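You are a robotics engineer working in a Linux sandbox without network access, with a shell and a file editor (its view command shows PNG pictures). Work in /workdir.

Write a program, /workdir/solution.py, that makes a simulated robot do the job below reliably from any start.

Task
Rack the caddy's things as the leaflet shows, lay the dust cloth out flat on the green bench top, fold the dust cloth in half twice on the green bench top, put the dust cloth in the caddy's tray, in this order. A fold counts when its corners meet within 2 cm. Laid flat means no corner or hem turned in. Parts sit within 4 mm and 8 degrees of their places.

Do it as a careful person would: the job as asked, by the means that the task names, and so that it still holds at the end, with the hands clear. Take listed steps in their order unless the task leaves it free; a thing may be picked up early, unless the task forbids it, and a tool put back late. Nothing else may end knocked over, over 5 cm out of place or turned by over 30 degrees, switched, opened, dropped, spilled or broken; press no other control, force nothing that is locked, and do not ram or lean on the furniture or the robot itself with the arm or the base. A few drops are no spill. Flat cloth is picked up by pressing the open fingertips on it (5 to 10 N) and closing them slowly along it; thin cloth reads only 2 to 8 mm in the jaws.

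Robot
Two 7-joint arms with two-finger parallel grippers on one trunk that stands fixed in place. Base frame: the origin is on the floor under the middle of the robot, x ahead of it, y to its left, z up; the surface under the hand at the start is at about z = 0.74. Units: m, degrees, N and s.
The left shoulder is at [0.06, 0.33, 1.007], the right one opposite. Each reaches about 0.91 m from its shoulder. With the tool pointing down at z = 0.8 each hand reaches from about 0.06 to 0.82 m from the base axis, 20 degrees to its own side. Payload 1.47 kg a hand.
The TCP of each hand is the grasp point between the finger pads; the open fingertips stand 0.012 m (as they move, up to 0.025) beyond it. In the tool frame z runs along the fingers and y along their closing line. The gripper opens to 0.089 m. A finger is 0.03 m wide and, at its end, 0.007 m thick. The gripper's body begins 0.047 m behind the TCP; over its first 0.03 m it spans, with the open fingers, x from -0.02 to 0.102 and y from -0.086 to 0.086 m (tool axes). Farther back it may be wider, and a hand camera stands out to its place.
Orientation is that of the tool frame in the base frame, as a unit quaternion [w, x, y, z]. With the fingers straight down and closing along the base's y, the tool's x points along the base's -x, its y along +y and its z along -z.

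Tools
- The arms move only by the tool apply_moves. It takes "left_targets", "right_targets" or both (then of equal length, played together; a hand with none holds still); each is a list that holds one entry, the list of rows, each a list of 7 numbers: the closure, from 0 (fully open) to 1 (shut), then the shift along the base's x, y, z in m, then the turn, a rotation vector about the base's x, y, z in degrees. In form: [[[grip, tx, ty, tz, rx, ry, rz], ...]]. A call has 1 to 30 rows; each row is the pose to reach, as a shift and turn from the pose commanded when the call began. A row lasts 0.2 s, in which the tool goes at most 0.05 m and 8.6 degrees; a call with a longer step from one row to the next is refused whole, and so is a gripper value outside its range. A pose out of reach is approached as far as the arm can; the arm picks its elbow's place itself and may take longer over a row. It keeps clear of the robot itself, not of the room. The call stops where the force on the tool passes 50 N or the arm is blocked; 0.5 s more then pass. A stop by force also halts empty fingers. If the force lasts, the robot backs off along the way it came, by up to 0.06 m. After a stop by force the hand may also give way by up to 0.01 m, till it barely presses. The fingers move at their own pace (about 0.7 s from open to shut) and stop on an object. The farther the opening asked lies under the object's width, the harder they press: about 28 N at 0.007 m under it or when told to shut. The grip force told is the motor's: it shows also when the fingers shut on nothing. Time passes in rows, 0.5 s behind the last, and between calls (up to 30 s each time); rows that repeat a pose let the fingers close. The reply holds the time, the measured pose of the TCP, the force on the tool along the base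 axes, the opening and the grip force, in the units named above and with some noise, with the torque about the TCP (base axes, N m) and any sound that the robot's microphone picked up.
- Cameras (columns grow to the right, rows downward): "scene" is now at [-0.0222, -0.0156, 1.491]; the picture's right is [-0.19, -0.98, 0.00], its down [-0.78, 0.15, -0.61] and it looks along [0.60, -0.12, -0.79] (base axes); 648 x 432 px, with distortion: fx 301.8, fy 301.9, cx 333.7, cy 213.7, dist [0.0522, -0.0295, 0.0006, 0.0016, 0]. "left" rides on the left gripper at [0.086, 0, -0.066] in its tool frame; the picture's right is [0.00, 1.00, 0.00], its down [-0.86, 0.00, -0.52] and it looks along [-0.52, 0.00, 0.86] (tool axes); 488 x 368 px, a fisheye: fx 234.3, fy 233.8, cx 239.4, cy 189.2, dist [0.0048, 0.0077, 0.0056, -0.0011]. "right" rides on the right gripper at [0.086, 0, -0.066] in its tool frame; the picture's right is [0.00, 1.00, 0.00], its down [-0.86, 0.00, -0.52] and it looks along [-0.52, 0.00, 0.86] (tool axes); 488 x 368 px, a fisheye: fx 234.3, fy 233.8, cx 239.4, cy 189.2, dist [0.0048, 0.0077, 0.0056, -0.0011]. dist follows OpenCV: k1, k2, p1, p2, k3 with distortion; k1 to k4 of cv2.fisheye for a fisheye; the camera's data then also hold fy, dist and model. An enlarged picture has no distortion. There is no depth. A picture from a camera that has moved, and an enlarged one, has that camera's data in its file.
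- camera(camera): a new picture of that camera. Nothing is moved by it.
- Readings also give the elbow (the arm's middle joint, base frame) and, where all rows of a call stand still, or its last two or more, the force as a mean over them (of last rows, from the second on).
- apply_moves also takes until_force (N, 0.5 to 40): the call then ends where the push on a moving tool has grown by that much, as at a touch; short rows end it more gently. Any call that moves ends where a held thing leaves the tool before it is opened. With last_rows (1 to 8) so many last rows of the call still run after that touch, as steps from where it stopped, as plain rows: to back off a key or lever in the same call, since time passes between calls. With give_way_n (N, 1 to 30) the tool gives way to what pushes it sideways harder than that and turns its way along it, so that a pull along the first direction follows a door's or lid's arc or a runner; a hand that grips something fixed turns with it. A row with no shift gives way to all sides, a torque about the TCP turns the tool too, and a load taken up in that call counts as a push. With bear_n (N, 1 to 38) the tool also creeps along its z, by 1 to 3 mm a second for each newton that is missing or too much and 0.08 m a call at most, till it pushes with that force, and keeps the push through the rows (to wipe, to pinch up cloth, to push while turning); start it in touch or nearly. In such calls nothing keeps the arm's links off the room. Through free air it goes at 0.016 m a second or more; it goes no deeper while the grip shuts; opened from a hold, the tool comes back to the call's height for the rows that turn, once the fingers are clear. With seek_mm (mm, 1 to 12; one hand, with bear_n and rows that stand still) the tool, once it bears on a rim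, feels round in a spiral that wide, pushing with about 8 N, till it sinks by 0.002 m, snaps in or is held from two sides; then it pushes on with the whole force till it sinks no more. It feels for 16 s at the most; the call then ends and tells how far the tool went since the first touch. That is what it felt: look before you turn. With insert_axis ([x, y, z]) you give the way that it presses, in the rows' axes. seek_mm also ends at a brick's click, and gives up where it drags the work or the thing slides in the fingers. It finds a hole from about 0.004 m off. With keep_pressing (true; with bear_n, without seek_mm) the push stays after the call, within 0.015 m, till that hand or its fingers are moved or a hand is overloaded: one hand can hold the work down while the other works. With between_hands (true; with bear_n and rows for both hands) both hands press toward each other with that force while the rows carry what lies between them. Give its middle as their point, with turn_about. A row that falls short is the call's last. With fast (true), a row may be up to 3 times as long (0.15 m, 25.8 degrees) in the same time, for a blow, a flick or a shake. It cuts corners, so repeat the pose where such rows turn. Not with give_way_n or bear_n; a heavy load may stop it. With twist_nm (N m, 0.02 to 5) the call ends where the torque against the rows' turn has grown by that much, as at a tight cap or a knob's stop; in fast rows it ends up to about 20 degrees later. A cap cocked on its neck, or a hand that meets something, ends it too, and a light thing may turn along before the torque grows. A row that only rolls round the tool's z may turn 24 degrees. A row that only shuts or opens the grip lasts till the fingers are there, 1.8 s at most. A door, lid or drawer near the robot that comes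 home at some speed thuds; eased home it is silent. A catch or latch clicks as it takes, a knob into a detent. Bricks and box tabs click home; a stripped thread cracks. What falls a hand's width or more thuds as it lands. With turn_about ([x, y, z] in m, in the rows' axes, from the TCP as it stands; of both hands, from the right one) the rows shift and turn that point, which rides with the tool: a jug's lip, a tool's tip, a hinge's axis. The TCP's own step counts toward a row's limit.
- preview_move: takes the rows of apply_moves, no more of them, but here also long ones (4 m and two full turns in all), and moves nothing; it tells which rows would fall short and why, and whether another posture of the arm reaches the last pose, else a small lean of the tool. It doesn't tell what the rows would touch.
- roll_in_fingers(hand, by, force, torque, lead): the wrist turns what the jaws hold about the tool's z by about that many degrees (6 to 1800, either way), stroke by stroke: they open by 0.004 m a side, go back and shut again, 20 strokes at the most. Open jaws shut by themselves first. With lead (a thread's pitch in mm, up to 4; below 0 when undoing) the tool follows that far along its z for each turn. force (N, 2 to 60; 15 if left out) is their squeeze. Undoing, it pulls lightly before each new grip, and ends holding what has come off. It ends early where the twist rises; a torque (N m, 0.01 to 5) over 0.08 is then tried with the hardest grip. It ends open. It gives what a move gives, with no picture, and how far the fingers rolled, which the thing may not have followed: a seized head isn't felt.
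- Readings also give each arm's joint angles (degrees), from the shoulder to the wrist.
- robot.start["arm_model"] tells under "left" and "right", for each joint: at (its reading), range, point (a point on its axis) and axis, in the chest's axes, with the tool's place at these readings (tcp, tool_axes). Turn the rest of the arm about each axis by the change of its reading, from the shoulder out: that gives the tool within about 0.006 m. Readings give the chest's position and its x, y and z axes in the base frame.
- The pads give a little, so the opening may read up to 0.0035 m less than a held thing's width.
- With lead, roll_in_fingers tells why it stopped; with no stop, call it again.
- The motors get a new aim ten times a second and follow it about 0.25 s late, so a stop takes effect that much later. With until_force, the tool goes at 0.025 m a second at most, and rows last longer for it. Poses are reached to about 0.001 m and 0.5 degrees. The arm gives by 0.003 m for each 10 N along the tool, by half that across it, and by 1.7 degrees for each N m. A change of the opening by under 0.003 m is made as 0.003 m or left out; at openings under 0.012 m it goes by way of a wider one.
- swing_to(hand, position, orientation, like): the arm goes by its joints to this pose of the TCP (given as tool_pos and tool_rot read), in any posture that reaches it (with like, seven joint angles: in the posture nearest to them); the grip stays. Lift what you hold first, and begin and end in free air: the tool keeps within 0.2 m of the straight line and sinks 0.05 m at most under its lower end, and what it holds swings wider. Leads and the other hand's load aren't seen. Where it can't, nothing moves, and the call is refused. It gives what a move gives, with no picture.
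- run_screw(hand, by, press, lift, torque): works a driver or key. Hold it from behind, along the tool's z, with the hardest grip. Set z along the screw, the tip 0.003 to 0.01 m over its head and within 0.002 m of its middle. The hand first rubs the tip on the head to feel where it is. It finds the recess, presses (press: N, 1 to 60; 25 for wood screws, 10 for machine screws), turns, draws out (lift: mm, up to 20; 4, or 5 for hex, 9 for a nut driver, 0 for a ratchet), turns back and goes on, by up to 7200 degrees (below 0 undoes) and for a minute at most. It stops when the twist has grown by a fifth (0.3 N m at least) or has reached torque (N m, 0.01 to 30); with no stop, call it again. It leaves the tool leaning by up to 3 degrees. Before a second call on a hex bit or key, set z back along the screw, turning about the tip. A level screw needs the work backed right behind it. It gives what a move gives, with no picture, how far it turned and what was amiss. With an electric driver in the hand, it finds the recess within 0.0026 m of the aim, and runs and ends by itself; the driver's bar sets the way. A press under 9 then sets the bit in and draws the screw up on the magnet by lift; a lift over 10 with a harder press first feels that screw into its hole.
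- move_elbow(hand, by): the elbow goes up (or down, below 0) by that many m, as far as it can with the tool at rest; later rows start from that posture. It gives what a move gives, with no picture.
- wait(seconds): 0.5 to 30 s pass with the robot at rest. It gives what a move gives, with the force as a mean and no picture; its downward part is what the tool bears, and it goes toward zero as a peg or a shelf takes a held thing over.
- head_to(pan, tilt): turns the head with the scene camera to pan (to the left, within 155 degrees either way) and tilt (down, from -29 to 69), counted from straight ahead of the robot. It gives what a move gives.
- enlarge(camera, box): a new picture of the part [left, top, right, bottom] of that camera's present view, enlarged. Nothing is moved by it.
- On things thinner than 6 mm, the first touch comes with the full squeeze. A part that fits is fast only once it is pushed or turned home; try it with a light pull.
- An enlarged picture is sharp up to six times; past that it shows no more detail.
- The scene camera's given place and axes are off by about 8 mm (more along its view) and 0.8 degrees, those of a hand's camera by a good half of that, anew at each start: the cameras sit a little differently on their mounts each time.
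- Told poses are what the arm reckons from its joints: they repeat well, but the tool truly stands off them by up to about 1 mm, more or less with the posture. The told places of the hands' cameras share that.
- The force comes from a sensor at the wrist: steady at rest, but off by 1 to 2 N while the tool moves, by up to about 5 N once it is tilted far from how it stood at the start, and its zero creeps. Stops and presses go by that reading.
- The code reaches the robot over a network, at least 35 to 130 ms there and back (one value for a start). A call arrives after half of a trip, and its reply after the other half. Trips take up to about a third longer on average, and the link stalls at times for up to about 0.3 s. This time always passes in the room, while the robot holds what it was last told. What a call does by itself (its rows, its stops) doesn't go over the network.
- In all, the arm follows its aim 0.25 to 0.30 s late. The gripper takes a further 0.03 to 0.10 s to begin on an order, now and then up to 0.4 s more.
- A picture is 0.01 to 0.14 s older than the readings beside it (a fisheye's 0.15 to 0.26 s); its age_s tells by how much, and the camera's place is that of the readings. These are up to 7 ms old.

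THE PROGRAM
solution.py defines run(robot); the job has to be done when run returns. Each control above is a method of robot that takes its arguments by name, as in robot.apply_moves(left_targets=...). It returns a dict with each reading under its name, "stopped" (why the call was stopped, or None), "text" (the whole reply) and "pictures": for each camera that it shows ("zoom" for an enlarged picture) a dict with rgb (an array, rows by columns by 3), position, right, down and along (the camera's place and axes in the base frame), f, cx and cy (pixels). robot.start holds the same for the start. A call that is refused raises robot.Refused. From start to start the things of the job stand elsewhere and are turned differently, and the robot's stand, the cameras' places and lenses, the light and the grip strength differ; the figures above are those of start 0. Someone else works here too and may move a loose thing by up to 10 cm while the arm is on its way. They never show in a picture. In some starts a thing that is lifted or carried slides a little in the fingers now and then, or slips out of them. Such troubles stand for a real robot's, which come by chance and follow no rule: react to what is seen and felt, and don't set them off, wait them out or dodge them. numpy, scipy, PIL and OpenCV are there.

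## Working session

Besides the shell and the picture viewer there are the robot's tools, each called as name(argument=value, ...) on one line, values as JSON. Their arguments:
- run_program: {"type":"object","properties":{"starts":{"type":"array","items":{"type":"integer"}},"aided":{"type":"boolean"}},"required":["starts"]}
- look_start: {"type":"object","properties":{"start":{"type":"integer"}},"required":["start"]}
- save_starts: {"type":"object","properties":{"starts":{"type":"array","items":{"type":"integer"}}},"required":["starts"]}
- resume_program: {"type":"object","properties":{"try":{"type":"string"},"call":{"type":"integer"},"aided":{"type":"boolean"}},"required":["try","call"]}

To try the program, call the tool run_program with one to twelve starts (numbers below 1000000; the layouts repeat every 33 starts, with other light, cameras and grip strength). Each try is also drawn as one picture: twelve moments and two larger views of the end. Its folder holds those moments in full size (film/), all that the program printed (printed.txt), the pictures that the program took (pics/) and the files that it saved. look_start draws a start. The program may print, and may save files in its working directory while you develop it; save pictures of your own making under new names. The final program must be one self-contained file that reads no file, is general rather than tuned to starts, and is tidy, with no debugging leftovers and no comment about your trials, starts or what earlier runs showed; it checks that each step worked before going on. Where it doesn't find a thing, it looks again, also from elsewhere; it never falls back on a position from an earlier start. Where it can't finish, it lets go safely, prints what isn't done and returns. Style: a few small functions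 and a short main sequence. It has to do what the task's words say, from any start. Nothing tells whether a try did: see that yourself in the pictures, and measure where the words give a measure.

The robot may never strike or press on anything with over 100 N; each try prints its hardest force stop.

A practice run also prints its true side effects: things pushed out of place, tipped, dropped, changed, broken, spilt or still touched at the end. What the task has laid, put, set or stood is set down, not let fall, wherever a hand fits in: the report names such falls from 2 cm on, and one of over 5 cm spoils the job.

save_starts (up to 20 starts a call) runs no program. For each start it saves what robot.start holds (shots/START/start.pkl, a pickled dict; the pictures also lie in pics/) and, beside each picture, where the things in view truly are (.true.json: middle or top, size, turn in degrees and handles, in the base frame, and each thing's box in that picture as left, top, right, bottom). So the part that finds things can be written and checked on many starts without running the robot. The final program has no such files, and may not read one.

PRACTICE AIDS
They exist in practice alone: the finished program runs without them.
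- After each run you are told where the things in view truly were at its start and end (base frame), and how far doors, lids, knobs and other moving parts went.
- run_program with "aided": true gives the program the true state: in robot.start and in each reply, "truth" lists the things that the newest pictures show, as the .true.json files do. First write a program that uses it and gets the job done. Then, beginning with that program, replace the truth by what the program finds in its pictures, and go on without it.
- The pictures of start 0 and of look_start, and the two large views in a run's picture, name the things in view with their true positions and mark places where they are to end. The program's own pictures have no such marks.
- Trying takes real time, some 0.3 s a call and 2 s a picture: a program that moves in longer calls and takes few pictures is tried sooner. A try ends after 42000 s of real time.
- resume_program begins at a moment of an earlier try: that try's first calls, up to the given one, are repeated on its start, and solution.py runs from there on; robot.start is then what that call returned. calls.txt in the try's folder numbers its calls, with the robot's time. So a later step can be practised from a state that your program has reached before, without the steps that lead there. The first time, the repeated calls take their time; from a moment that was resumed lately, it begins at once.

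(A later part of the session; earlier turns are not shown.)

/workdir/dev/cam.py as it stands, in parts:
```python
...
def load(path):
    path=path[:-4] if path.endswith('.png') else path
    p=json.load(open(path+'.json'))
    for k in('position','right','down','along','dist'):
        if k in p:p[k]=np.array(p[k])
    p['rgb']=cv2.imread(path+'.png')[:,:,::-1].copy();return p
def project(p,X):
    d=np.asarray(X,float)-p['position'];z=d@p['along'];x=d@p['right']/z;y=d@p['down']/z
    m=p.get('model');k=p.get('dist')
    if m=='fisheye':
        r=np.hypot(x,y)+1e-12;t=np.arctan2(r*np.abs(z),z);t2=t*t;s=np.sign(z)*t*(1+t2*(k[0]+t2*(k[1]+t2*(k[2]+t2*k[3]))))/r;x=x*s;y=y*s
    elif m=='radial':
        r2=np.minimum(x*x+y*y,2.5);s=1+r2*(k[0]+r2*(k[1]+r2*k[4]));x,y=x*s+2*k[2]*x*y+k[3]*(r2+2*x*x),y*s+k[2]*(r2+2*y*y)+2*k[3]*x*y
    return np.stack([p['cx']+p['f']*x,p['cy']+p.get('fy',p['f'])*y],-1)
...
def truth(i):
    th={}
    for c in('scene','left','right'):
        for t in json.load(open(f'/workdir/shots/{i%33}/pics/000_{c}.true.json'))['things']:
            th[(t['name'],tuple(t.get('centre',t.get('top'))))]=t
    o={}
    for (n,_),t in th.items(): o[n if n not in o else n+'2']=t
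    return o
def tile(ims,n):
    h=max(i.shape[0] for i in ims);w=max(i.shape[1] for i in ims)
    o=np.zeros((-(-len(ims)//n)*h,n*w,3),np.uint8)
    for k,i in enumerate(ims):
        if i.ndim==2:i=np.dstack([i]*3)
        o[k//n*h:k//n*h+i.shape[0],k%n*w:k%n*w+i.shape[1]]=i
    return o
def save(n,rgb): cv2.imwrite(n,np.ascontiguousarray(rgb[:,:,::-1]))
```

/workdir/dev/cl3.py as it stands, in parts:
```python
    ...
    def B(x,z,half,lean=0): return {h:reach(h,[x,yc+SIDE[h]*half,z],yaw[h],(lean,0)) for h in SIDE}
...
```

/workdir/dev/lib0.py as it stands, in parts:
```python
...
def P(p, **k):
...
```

View /workdir/start0/pics/000_scene.png

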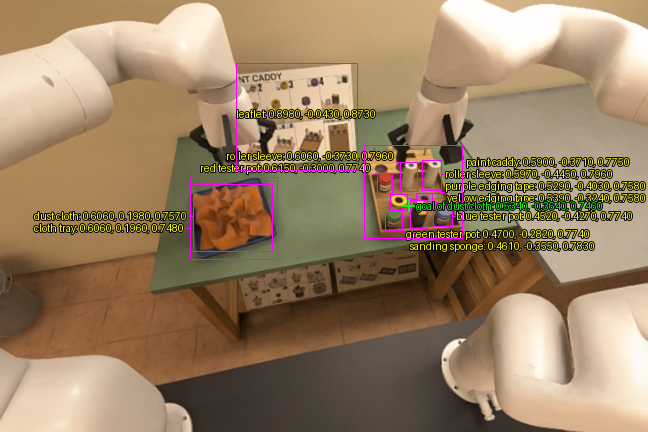

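```bash
cd /workdir; ls runs/007_start0/pics | head -60; python3 - <<'E'
import sys; sys.path.insert(0,'dev')
from cam import *
for i in range(33):
    t=truth(i); c=t["caddy's tray"]; b=t['green bench top']; cl=t.get('dust cloth'); ct=t.get('cloth tray'); lf=t.get('leaflet')
    print(i,'caddy',c['top'][:2],round(c['yaw'] if 'yaw' in c else c.get('turn',0)),'bench',b['top'][:2],'x0',round(b['top'][0]-.32,2),'cloth',np.round(np.mean(cl['own_corners'],0)[:2],2) if cl else None,'tray',(ct.get('centre',ct.get('top'))[:2],ct.get('yaw')) if ct else None,'leaf',lf.get('centre',lf.get('top'))[:2] if lf else None)
print(truth(0))
E
```

```text
000_left.json
000_left.png
000_right.json
000_right.png
000_scene.json
000_scene.png
005_scene.json
005_scene.png
006_zoom.json
006_zoom.png
007_zoom.json
007_zoom.png
008_zoom.json
008_zoom.png
010_right.json
010_right.png
013_right.json
013_right.png
017_right.json
017_right.png
019_right.json
019_right.png
022_right.json
022_right.png
023_zoom.json
023_zoom.png
027_left.json
027_left.png
029_left.json
029_left.png
033_left.json
033_left.png
036_zoom.json
036_zoom.png
038_zoom.json
038_zoom.png
040_zoom.json
040_zoom.png
043_zoom.json
043_zoom.png
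072_zoom.json
072_zoom.png
076_zoom.json
076_zoom.png
0 caddy [0.534, -0.364] -97 bench [0.721, -0.12] x0 0.4 cloth [0.6 0.2] tray ([0.606, 0.196], -81.0) leaf [0.898, -0.043]
1 caddy [0.599, -0.378] 149 bench [0.721, 0.03] x0 0.4 cloth [0.59 0.34] tray ([0.593, 0.339], -96.0) leaf None
2 caddy [0.69, -0.421] 84 bench [0.721, -0.12] x0 0.4 cloth [0.57 0.13] tray ([0.575, 0.125], -103.0) leaf None
3 caddy [0.674, -0.375] 66 bench [0.721, 0.08] x0 0.4 cloth [0.58 0.36] tray ([0.586, 0.354], -100.0) leaf None
4 caddy [0.644, -0.204] 165 bench [0.721, -0.02] x0 0.4 cloth [0.6  0.28] tray ([0.608, 0.273], -60.0) leaf None
5 caddy [0.69, -0.44] 68 bench [0.671, 0.03] x0 0.35 cloth [0.6  0.39] tray None leaf None
6 caddy [0.542, -0.419] -126 bench [0.671, -0.02] x0 0.35 cloth [0.55 0.37] tray ([0.55, 0.36], -98.0) leaf [0.83, -0.012]
7 caddy [0.508, -0.349] -170 bench [0.671, -0.02] x0 0.35 cloth [0.6  0.29] tray ([0.6, 0.287], -93.0) leaf None
8 caddy [0.606, -0.2] 170 bench [0.771, -0.02] x0 0.45 cloth [0.65 0.35] tray None leaf None
9 caddy [0.564, -0.478] -14 bench [0.721, -0.07] x0 0.4 cloth [0.71 0.27] tray None leaf None
10 caddy [0.526, -0.444] -91 bench [0.721, -0.02] x0 0.4 cloth [0.59 0.28] tray ([0.587, 0.278], -96.0) leaf [0.862, -0.042]
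11 caddy [0.515, -0.16] -128 bench [0.671, -0.02] x0 0.35 cloth [0.62 0.22] tray ([0.619, 0.214], -84.0) leaf None
12 caddy [0.589, -0.665] -27 bench [0.721, -0.12] x0 0.4 cloth [0.6  0.17] tray None leaf None
13 caddy [0.669, -0.36] -161 bench [0.821, -0.02] x0 0.5 cloth [0.72 0.26] tray ([0.717, 0.25], -95.0) leaf None
14 caddy [0.556, -0.53] 4 bench [0.571, 0.03] x0 0.25 cloth [0.44 0.29] tray ([0.441, 0.286], -85.0) leaf [0.72, 0.08]
15 caddy [0.68, -0.467] 91 bench [0.771, -0.12] x0 0.45 cloth [0.62 0.2 ] tray ([0.623, 0.199], -82.0) leaf None
16 caddy [0.615, -0.461] -171 bench [0.721, -0.12] x0 0.4 cloth [0.6  0.22] tray ([0.596, 0.214], -109.0) leaf None
17 caddy [0.636, -0.428] -5 bench [0.821, -0.02] x0 0.5 cloth [0.73 0.35] tray None leaf None
18 caddy [0.621, -0.072] -178 bench [0.821, 0.03] x0 0.5 cloth [0.69 0.28] tray ([0.691, 0.278], -104.0) leaf None
19 caddy [0.554, -0.426] 152 bench [0.771, -0.02] x0 0.45 cloth [0.61 0.32] tray None leaf None
20 caddy [0.711, -0.388] 88 bench [0.671, 0.03] x0 0.35 cloth [0.53 0.38] tray ([0.533, 0.372], -98.0) leaf [0.797, 0.143]
21 caddy [0.657, -0.54] -58 bench [0.771, -0.02] x0 0.45 cloth [0.61 0.32] tray None leaf None
22 caddy [0.557, -0.543] -36 bench [0.771, -0.02] x0 0.45 cloth [0.64 0.24] tray ([0.645, 0.24], -86.0) leaf None
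23 caddy [0.678, -0.437] -20 bench [0.771, -0.12] x0 0.45 cloth [0.64 0.16] tray ([0.64, 0.152], -101.0) leaf None
24 caddy [0.595, -0.64] -31 bench [0.771, -0.12] x0 0.45 cloth [0.73 0.26] tray None leaf None
25 caddy [0.669, -0.282] 171 bench [0.821, 0.03] x0 0.5 cloth [0.71 0.42] tray None leaf None
26 caddy [0.574, -0.173] -86 bench [0.721, 0.03] x0 0.4 cloth [0.64 0.31] tray ([0.644, 0.31], -65.0) leaf None
27 caddy [0.579, -0.331] 150 bench [0.671, -0.02] x0 0.35 cloth [0.65 0.32] tray None leaf None
28 caddy [0.622, -0.493] 11 bench [0.721, 0.08] x0 0.4 cloth [0.62 0.42] tray None leaf None
29 caddy [0.668, -0.415] -54 bench [0.821, 0.03] x0 0.5 cloth [0.66 0.35] tray ([0.659, 0.349], -83.0) leaf None
30 caddy [0.716, -0.487] 41 bench [0.671, 0.03] x0 0.35 cloth [0.57 0.28] tray None leaf None
31 caddy [0.632, -0.07] -149 bench [0.771, 0.03] x0 0.45 cloth [0.64 0.33] tray ([0.642, 0.322], -77.0) leaf None
32 caddy [0.56, -0.415] -164 bench [0.671, -0.12] x0 0.35 cloth [0.52 0.19] tray ([0.523, 0.185], -91.0) leaf [0.827, -0.033]
{'blue tester pot': {'name': 'blue tester pot', 'centre': [0.452, -0.427, 0.774], 'size': [0.042, 0.042, 0.056], 'yaw': -7.0, 'tilt': 0, 'foot_top_z': [0.746, 0.802], 'box': [134, 118, 172, 156]}, 'green tester pot': {'name': 'green tester pot', 'centre': [0.47, -0.282, 0.774], 'size': [0.042, 0.042, 0.056], 'yaw': -7.0, 'tilt': 0, 'foot_top_z': [0.746, 0.802], 'box': [233, 128, 264, 165]}, 'red tester pot': {'name': 'red tester pot', 'centre': [0.615, -0.3, 0.774], 'size': [0.042, 0.042, 0.056], 'yaw': -7.0, 'tilt': 0, 'foot_top_z': [0.746, 0.802], 'box': [224, 203, 248, 240]}, 'roller sleeve': {'name': 'roller sleeve', 'centre': [0.606, -0.373, 0.796], 'size': [0.035, 0.035, 0.1], 'yaw': -97.0, 'tilt': 0, 'foot_top_z': [0.746, 0.846], 'box':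 [179, 200, 208, 252]}, 'roller sleeve2': {'name': 'roller sleeve', 'centre': [0.597, -0.445, 0.796], 'size': [0.035, 0.035, 0.1], 'yaw': -97.0, 'tilt': 0, 'foot_top_z': [0.746, 0.846], 'box': [135, 196, 172, 248]}, 'yellow edging tape': {'name': 'yellow edging tape', 'centre': [0.539, -0.324, 0.758], 'size': [0.048, 0.048, 0.024], 'yaw': -97.0, 'tilt': 0, 'foot_top_z': [0.746, 0.77], 'box': [208, 164, 237, 196]}, 'purple edging tape': {'name': 'purple edging tape', 'centre': [0.529, -0.403, 0.758], 'size': [0.048, 0.048, 0.024], 'yaw': -97.0, 'tilt': 0, 'foot_top_z': [0.746, 0.77], 'box': [162, 159, 192, 190]}, 'sanding sponge': {'name': 'sanding sponge', 'centre': [0.461, -0.355, 0.783], 'size': [0.054, 0.024, 0.075], 'yaw': 173.0, 'tilt': 0, 'foot_top_z': [0.746, 0.821], 'box': [185, 118, 211, 170]}, 'dust cloth': {'name': 'dust cloth', 'centre': [0.606, 0.198, 0.757], 'corners': [[0.493, 0.284, 0.745], [0.498, 0.08, 0.755], [0.723, 0.114, 0.745], [0.7, 0.323, 0.745]], 'top_z': 0.79, 'own_corners': [[0.7, 0.323, 0.745], [0.493, 0.284, 0.745], [0.498, 0.08, 0.755], [0.723, 0.114, 0.745]], 'lies_open': 0.43, 'box': [397, 150, 472, 245]}, 'green bench top': {'name': 'green bench top', 'top': [0.721, -0.12, 0.74], 'size': [1.05, 0.64], 'yaw': -90.0}, "caddy's tray": {'name': "caddy's tray", 'top': [0.534, -0.364, 0.746], 'size': [0.222, 0.222], 'yaw': -97.0}, 'cloth tray': {'name': 'cloth tray', 'centre': [0.606, 0.196, 0.748], 'size': [0.23, 0.26, 0.016], 'yaw': -81.0, 'tilt': 0, 'foot_top_z': [0.74, 0.756], 'box': [391, 141, 478, 251]}, 'paint caddy': {'name': 'paint caddy', 'centre': [0.59, -0.371, 0.775], 'size': [0.236, 0.35, 0.071], 'yaw': -97.0, 'tilt': 0, 'foot_top_z': [0.74, 0.811], 'box': [127, 99, 282, 280]}, 'leaflet': {'name': 'leaflet', 'centre': [0.898, -0.043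, 0.873], 'size': [0.42, 0.193, 0.265], 'yaw': -92.0, 'tilt': 0, 'foot_top_z': [0.74, 1.005], 'box': [251, 255, 418, 390]}}
```

```bash
cd /workdir; python3 - <<'E'
import sys,glob; sys.path.insert(0,'dev')
from cam import *
for d in sorted(glob.glob('runs/007_start*')):
    print(d)
    for f in sorted(glob.glob(d+'/pics/*.json'))[3:14]:
        if 'true' in f: continue
        p=load(f[:-5]); 
        if d.endswith('t0'): print(' ',f.split('/')[-1],p['position'].round(3),p['along'].round(2),p['rgb'].shape,round(p['f']))
ims=[load('runs/007_start0/pics/'+n)['rgb'] for n in('010_right','013_right','017_right','023_zoom')]
save('/tmp/a.png',tile([cv2.resize(i,None,fx=720/i.shape[1],fy=720/i.shape[1],interpolation=cv2.INTER_CUBIC) for i in ims],2))
E
```

```text
runs/007_start0
  005_scene.json [-0.016 -0.007  1.498] [ 0.68 -0.06 -0.73] (432, 648, 3) 302
  006_zoom.json [-0.016 -0.007  1.498] [ 0.68 -0.06 -0.73] (436, 648, 3) 1056
  007_zoom.json [-0.016 -0.007  1.498] [ 0.68 -0.06 -0.73] (436, 648, 3) 1190
  008_zoom.json [-0.016 -0.007  1.498] [ 0.68 -0.06 -0.73] (436, 648, 3) 1391
  010_right.json [ 0.636 -0.375  1.066] [-0.52  0.04 -0.86] (368, 488, 3) 234
  013_right.json [ 0.586 -0.418  1.047] [ 0.04  0.52 -0.86] (368, 488, 3) 234
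  017_right.json [ 0.593 -0.325  1.046] [-0.04 -0.51 -0.86] (368, 488, 3) 234
  019_right.json [ 0.551 -0.345  1.016] [ 0.43 -0.29 -0.86] (368, 488, 3) 234
  022_right.json [ 0.723 -0.388  0.997] [-0.51  0.06 -0.86] (368, 488, 3) 234
  023_zoom.json [ 0.723 -0.388  0.997] [-0.51  0.06 -0.86] (488, 488, 3) 245
  027_left.json [0.638 0.193 0.986] [-0.5   0.12 -0.86] (368, 488, 3) 234
runs/007_start18
runs/007_start30
runs/007_start34
runs/007_start35
runs/007_start42
```

View /tmp/a.png

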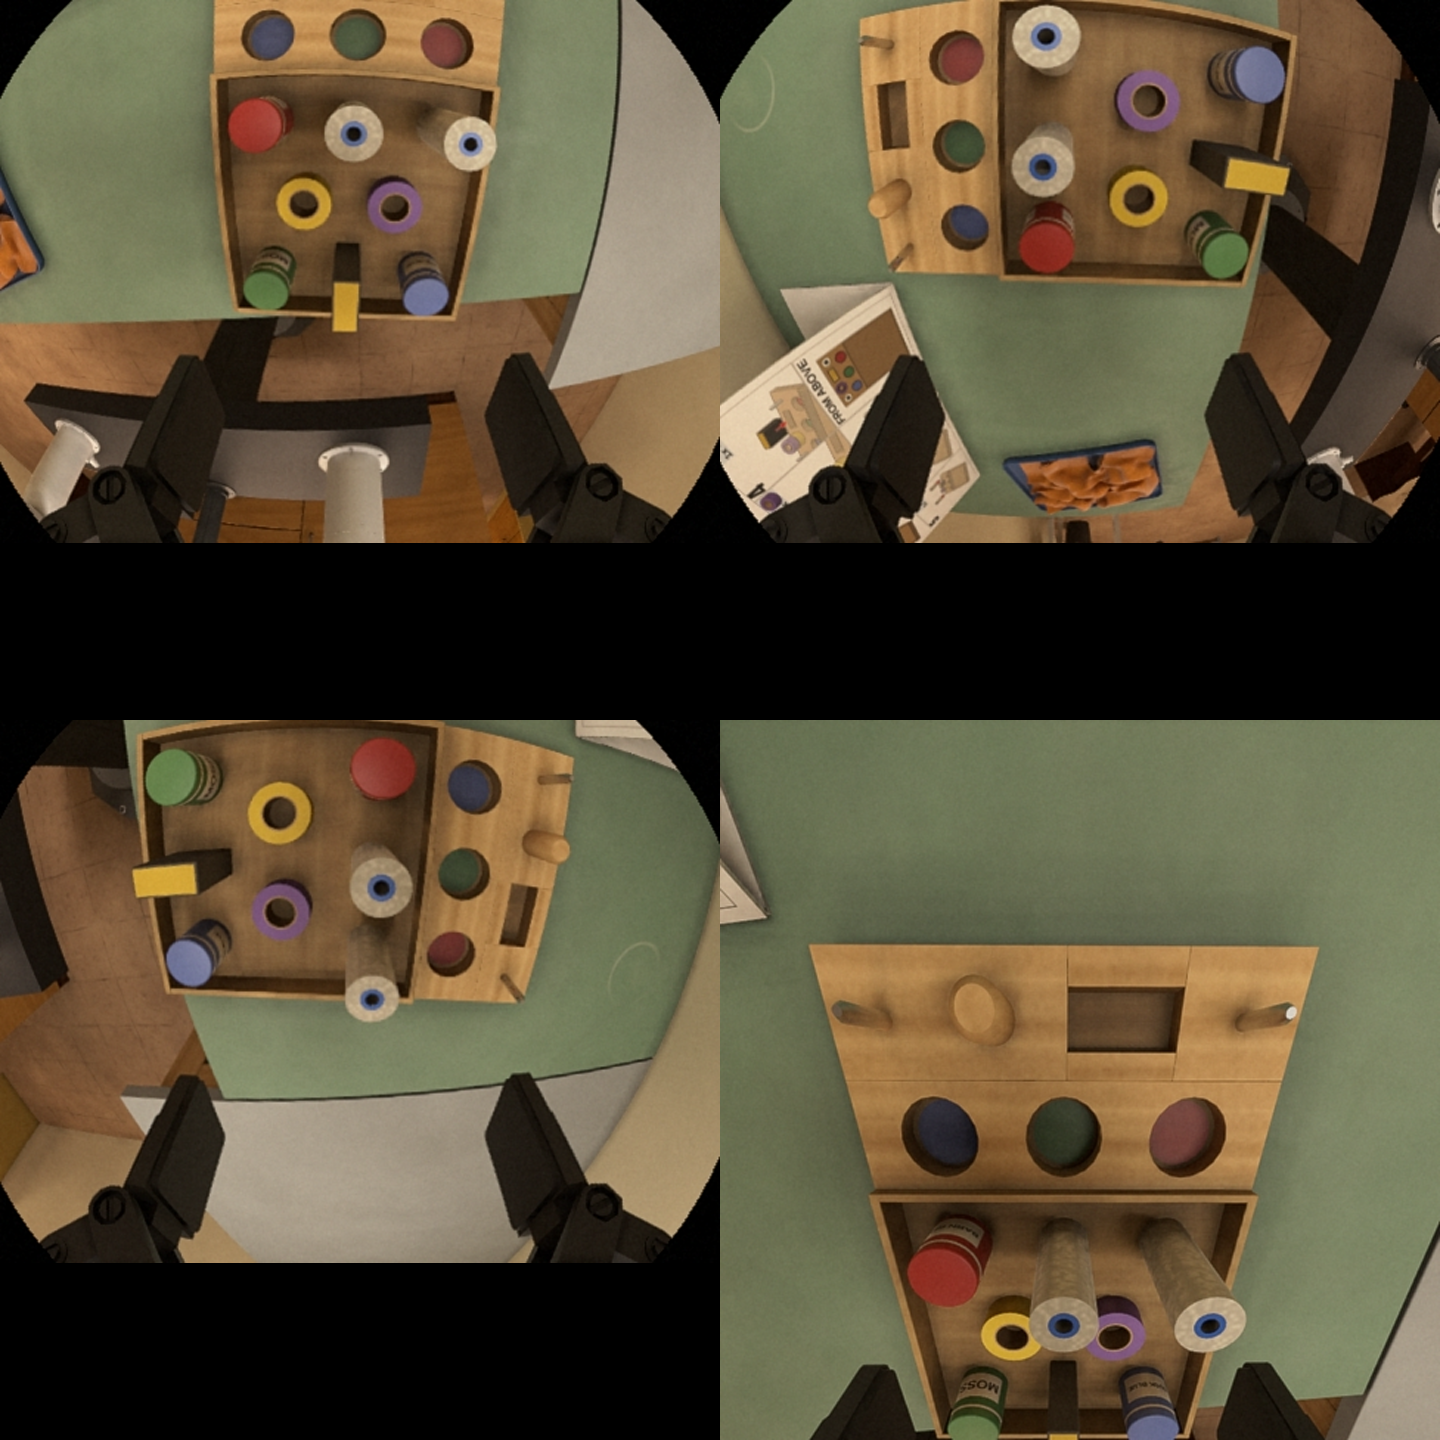

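```bash
cd /workdir
cat > dev/bundle.py <<'E'
import sys,glob; sys.path.insert(0,'/workdir/dev')
from cam import *
from scipy.optimize import least_squares
from scipy.spatial.transform import Rotation as Rot
from scipy.ndimage import map_coordinates
def fixed(p,m):
    A=np.array([p['right'],p['down'],p['along']]).T; B=A@Rot.from_rotvec(m[3:]).as_matrix()
    return dict(p,position=p['position']+A@m[:3],right=B[:,0],down=B[:,1],along=B[:,2])
D0=dict(W=.118,V0=-.118,V1=.232,I=.112,zw=.776,zr=.766,ub=-.069,ug=0,ur=.069,vw=.147,rw=.0225,s0=.002,s1=.058,t0=.188,t1=.215,Wr=.118)
def line(a,b,z,n):
    t=(np.arange(n)+.5)[:,None]/n; a,b=np.array(a),np.array(b); d=(b-a)/np.linalg.norm(b-a)
    return np.c_[a+(b-a)*(0.06+0.88*t),np.full(n,z),np.tile([-d[1],d[0],0],(n,1))]   # wood on the left
def poly(P,z,n): return [line(a,b,z,n) for a,b in zip(P,P[1:])]
def ring(c,r,z,n):
    t=np.arange(n)*2*np.pi/n; d=np.c_[np.cos(t),np.sin(t),0*t]; return np.c_[np.r_[c,z]+r*d,d]
def model(D):
    globals().update(D)
    return np.concatenate(poly([(-W,.115),(-W,V0),(W,V0),(W,.115)],zw,20)+poly([(Wr,.125),(Wr,V1),(-Wr,V1),(-Wr,.125)],zr,16)+poly([(-I,-I),(-I,I),(I,I),(I,-I),(-I,-I)],zw,20)
       +[ring((u,vw),rw,zr,24) for u in(ub,ug,ur)]+poly([(s0,t0),(s0,t1),(s1,t1),(s1,t0),(s0,t0)],zr,8))
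def world(M,c):
    R=Rot.from_euler('z',c[2]).as_matrix(); return M[:,:3]@R.T+[c[0],c[1],0],M[:,3:]@R.T
def measure(p,X,N,span):
    u=project(p,X); T=np.cross(N,[0,0,1]); t=project(p,X+1e-3*T)-u; t/=np.linalg.norm(t,axis=1)[:,None]; n=np.c_[-t[:,1],t[:,0]]; n*=np.sign(((project(p,X+1e-3*N)-u)*n).sum(1))[:,None]
    s=np.arange(-span,span+.1,.5); q=u[:,None,None]+s[None,:,None,None]*n[:,None,None]+np.array([-1.5,0,1.5])[None,None,:,None]*t[:,None,None]
    v=map_coordinates(p['ch'],[q[...,1],q[...,0]],order=1,cval=np.nan).mean(2); g=np.gradient(v,axis=1)*2
    ok=np.isfinite(g).all(1); g=np.nan_to_num(g); k=g.argmax(1); ok&=(k>0)&(k<len(s)-1); k=k.clip(1,len(s)-2); i=np.arange(len(k)); a,b,c=g[i,k-1],g[i,k],g[i,k+1]
    ok&=b>8; off=s[k]+.25*(a-c)/np.minimum(a-2*b+c,-1e-6)
    return u+off[:,None]*n,n,ok
if __name__=='__main__':
    S=[]
    for d in sorted(glob.glob('/workdir/runs/007_start*')):
        i=int(d.split('start')[-1]); t=truth(i)["caddy's tray"]; V=[load(f) for f in sorted(glob.glob(d+'/pics/0[0-2]*_right.png'))[1:]+glob.glob(d+'/pics/02[0-6]_zoom.png')]
        for p in V: a=p['rgb'].astype(np.float32); p['ch']=cv2.GaussianBlur(a[...,0]-0.5*a[...,1]-0.3*a[...,2],(0,0),0.6)*2
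        S.append((i,V,np.r_[t['top'][:2],np.radians(t['yaw']),np.zeros(6)]))
    x=np.r_[np.concatenate([s[2] for s in S]),list(D0.values())]; x0=x.copy(); nS=9*len(S)
    for span in(9,6,4,3,2.5,2.5):
        M=model(dict(zip(D0,x[nS:]))); E=[]
        for k,(i,V,_) in enumerate(S):
            X,N=world(M,x[9*k:])
            for p in V:
                q=fixed(p,x[9*k+3:9*k+9]); u,n,ok=measure(q,X,N,span)
                out=np.arange(len(X))<108; ok&=~out|(((q['position']-X)*N).sum(1)>0.01); E.append((k,p,u,n,ok))
        def res(y):
            M=model(dict(zip(D0,y[nS:]))); r=[]
            for k,p,u,n,ok in E: r.append(((project(fixed(p,y[9*k+3:9*k+9]),world(M[ok],y[9*k:])[0])-u[ok])*n[ok]).sum(1))
            pr=np.r_[np.tile([1/.001,1/.001,1/.01,*[1/.004]*3,*[1/.01]*3],len(S))*.3,np.full(len(D0),(10 if span<5 else 3000))]
            return np.r_[np.concatenate(r),(y-x0)*pr]
        o=least_squares(res,x,loss='cauchy',f_scale=span/8,x_scale=1e-3,max_nfev=12); x=o.x; print(span,len(o.fun),np.median(abs(o.fun)).round(3))
    print({k:round(v*1000,1) for k,v in zip(D0,x[nS:])})
    for k,(i,V,c) in enumerate(S): print(i,len(V),((x[9*k:9*k+2]-c[:2])*1000).round(1),np.degrees(x[9*k+2]-c[2]).round(2),(x[9*k+3:9*k+6]*1000).round(1),np.degrees(x[9*k+6:9*k+9]).round(2))
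    pickle.dump((x,[s[0] for s in S]),open('/tmp/bundle.pkl','wb'))
    ims=[]
    for k in(0,3):
      for z in(x[nS+5],.811):
        i,V,_=S[k]; c=x[9*k:]; uu,vv=np.meshgrid(np.arange(-.125,.125,.00025),np.arange(.24,.115,-.00025)); X=world(np.c_[uu.ravel(),vv.ravel(),np.full(uu.size,z),np.zeros((uu.size,3))],c)[0]
        q=project(fixed(V[-1],c[3:9]),X).astype(np.float32).reshape(*uu.shape,2); im=cv2.remap(V[-1]['rgb'],q[...,0],q[...,1],cv2.INTER_CUBIC)
        for a in range(-120,121,10): cv2.line(im,(500+4*a,0),(500+4*a,12 if a%50 else 30),(0,0,0))
        for b in range(120,241,10): 
            for a in range(-120,121,10): cv2.circle(im,(500+4*a,(240-b)*4),1,(0,0,255) if b==200 else (0,0,0),-1)
        ims.append(im)
    save('/tmp/a.png',tile(ims,2))
E
time python3 dev/bundle.py
```

```text
9 7974 0.258
6 8083 0.229
4 8110 0.214
3 8107 0.204
2.5 8097 0.199
2.5 8093 0.197
{'W': np.float64(117.9), 'V0': np.float64(-118.4), 'V1': np.float64(231.9), 'I': np.float64(112.1), 'zw': np.float64(725.0), 'zr': np.float64(714.9), 'ub': np.float64(-72.0), 'ug': np.float64(0.0), 'ur': np.float64(72.0), 'vw': np.float64(146.8), 'rw': np.float64(21.9), 's0': np.float64(1.7), 's1': np.float64(58.5), 't0': np.float64(189.9), 't1': np.float64(216.8), 'Wr': np.float64(118.1)}
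0 6 [-1.1  1. ] -0.53 [  0.2 -27.4  53.2] [-0.18  0.02  0.58]
18 6 [-0.5 -0.9] 0.7 [  0.2 -26.9  43.5] [-0.4   0.49  0.32]
30 6 [-0.7 -1. ] 0.05 [  0.5 -27.9  37.5] [-0.56 -0.59 -0.16]
34 6 [1.  0.4] 0.27 [ -0.6 -30.   50.7] [-0.14  0.28  0.32]
35 6 [1.1 0.9] 0.28 [  4.5 -27.5  46.8] [-0.42  0.04 -0.13]
42 6 [0.6 0.1] 0.51 [  4.9 -30.9  46.5] [ 0.03  0.25 -0.28]
real	0m14.834s
user	0m22.972s
sys	0m0.168s
```

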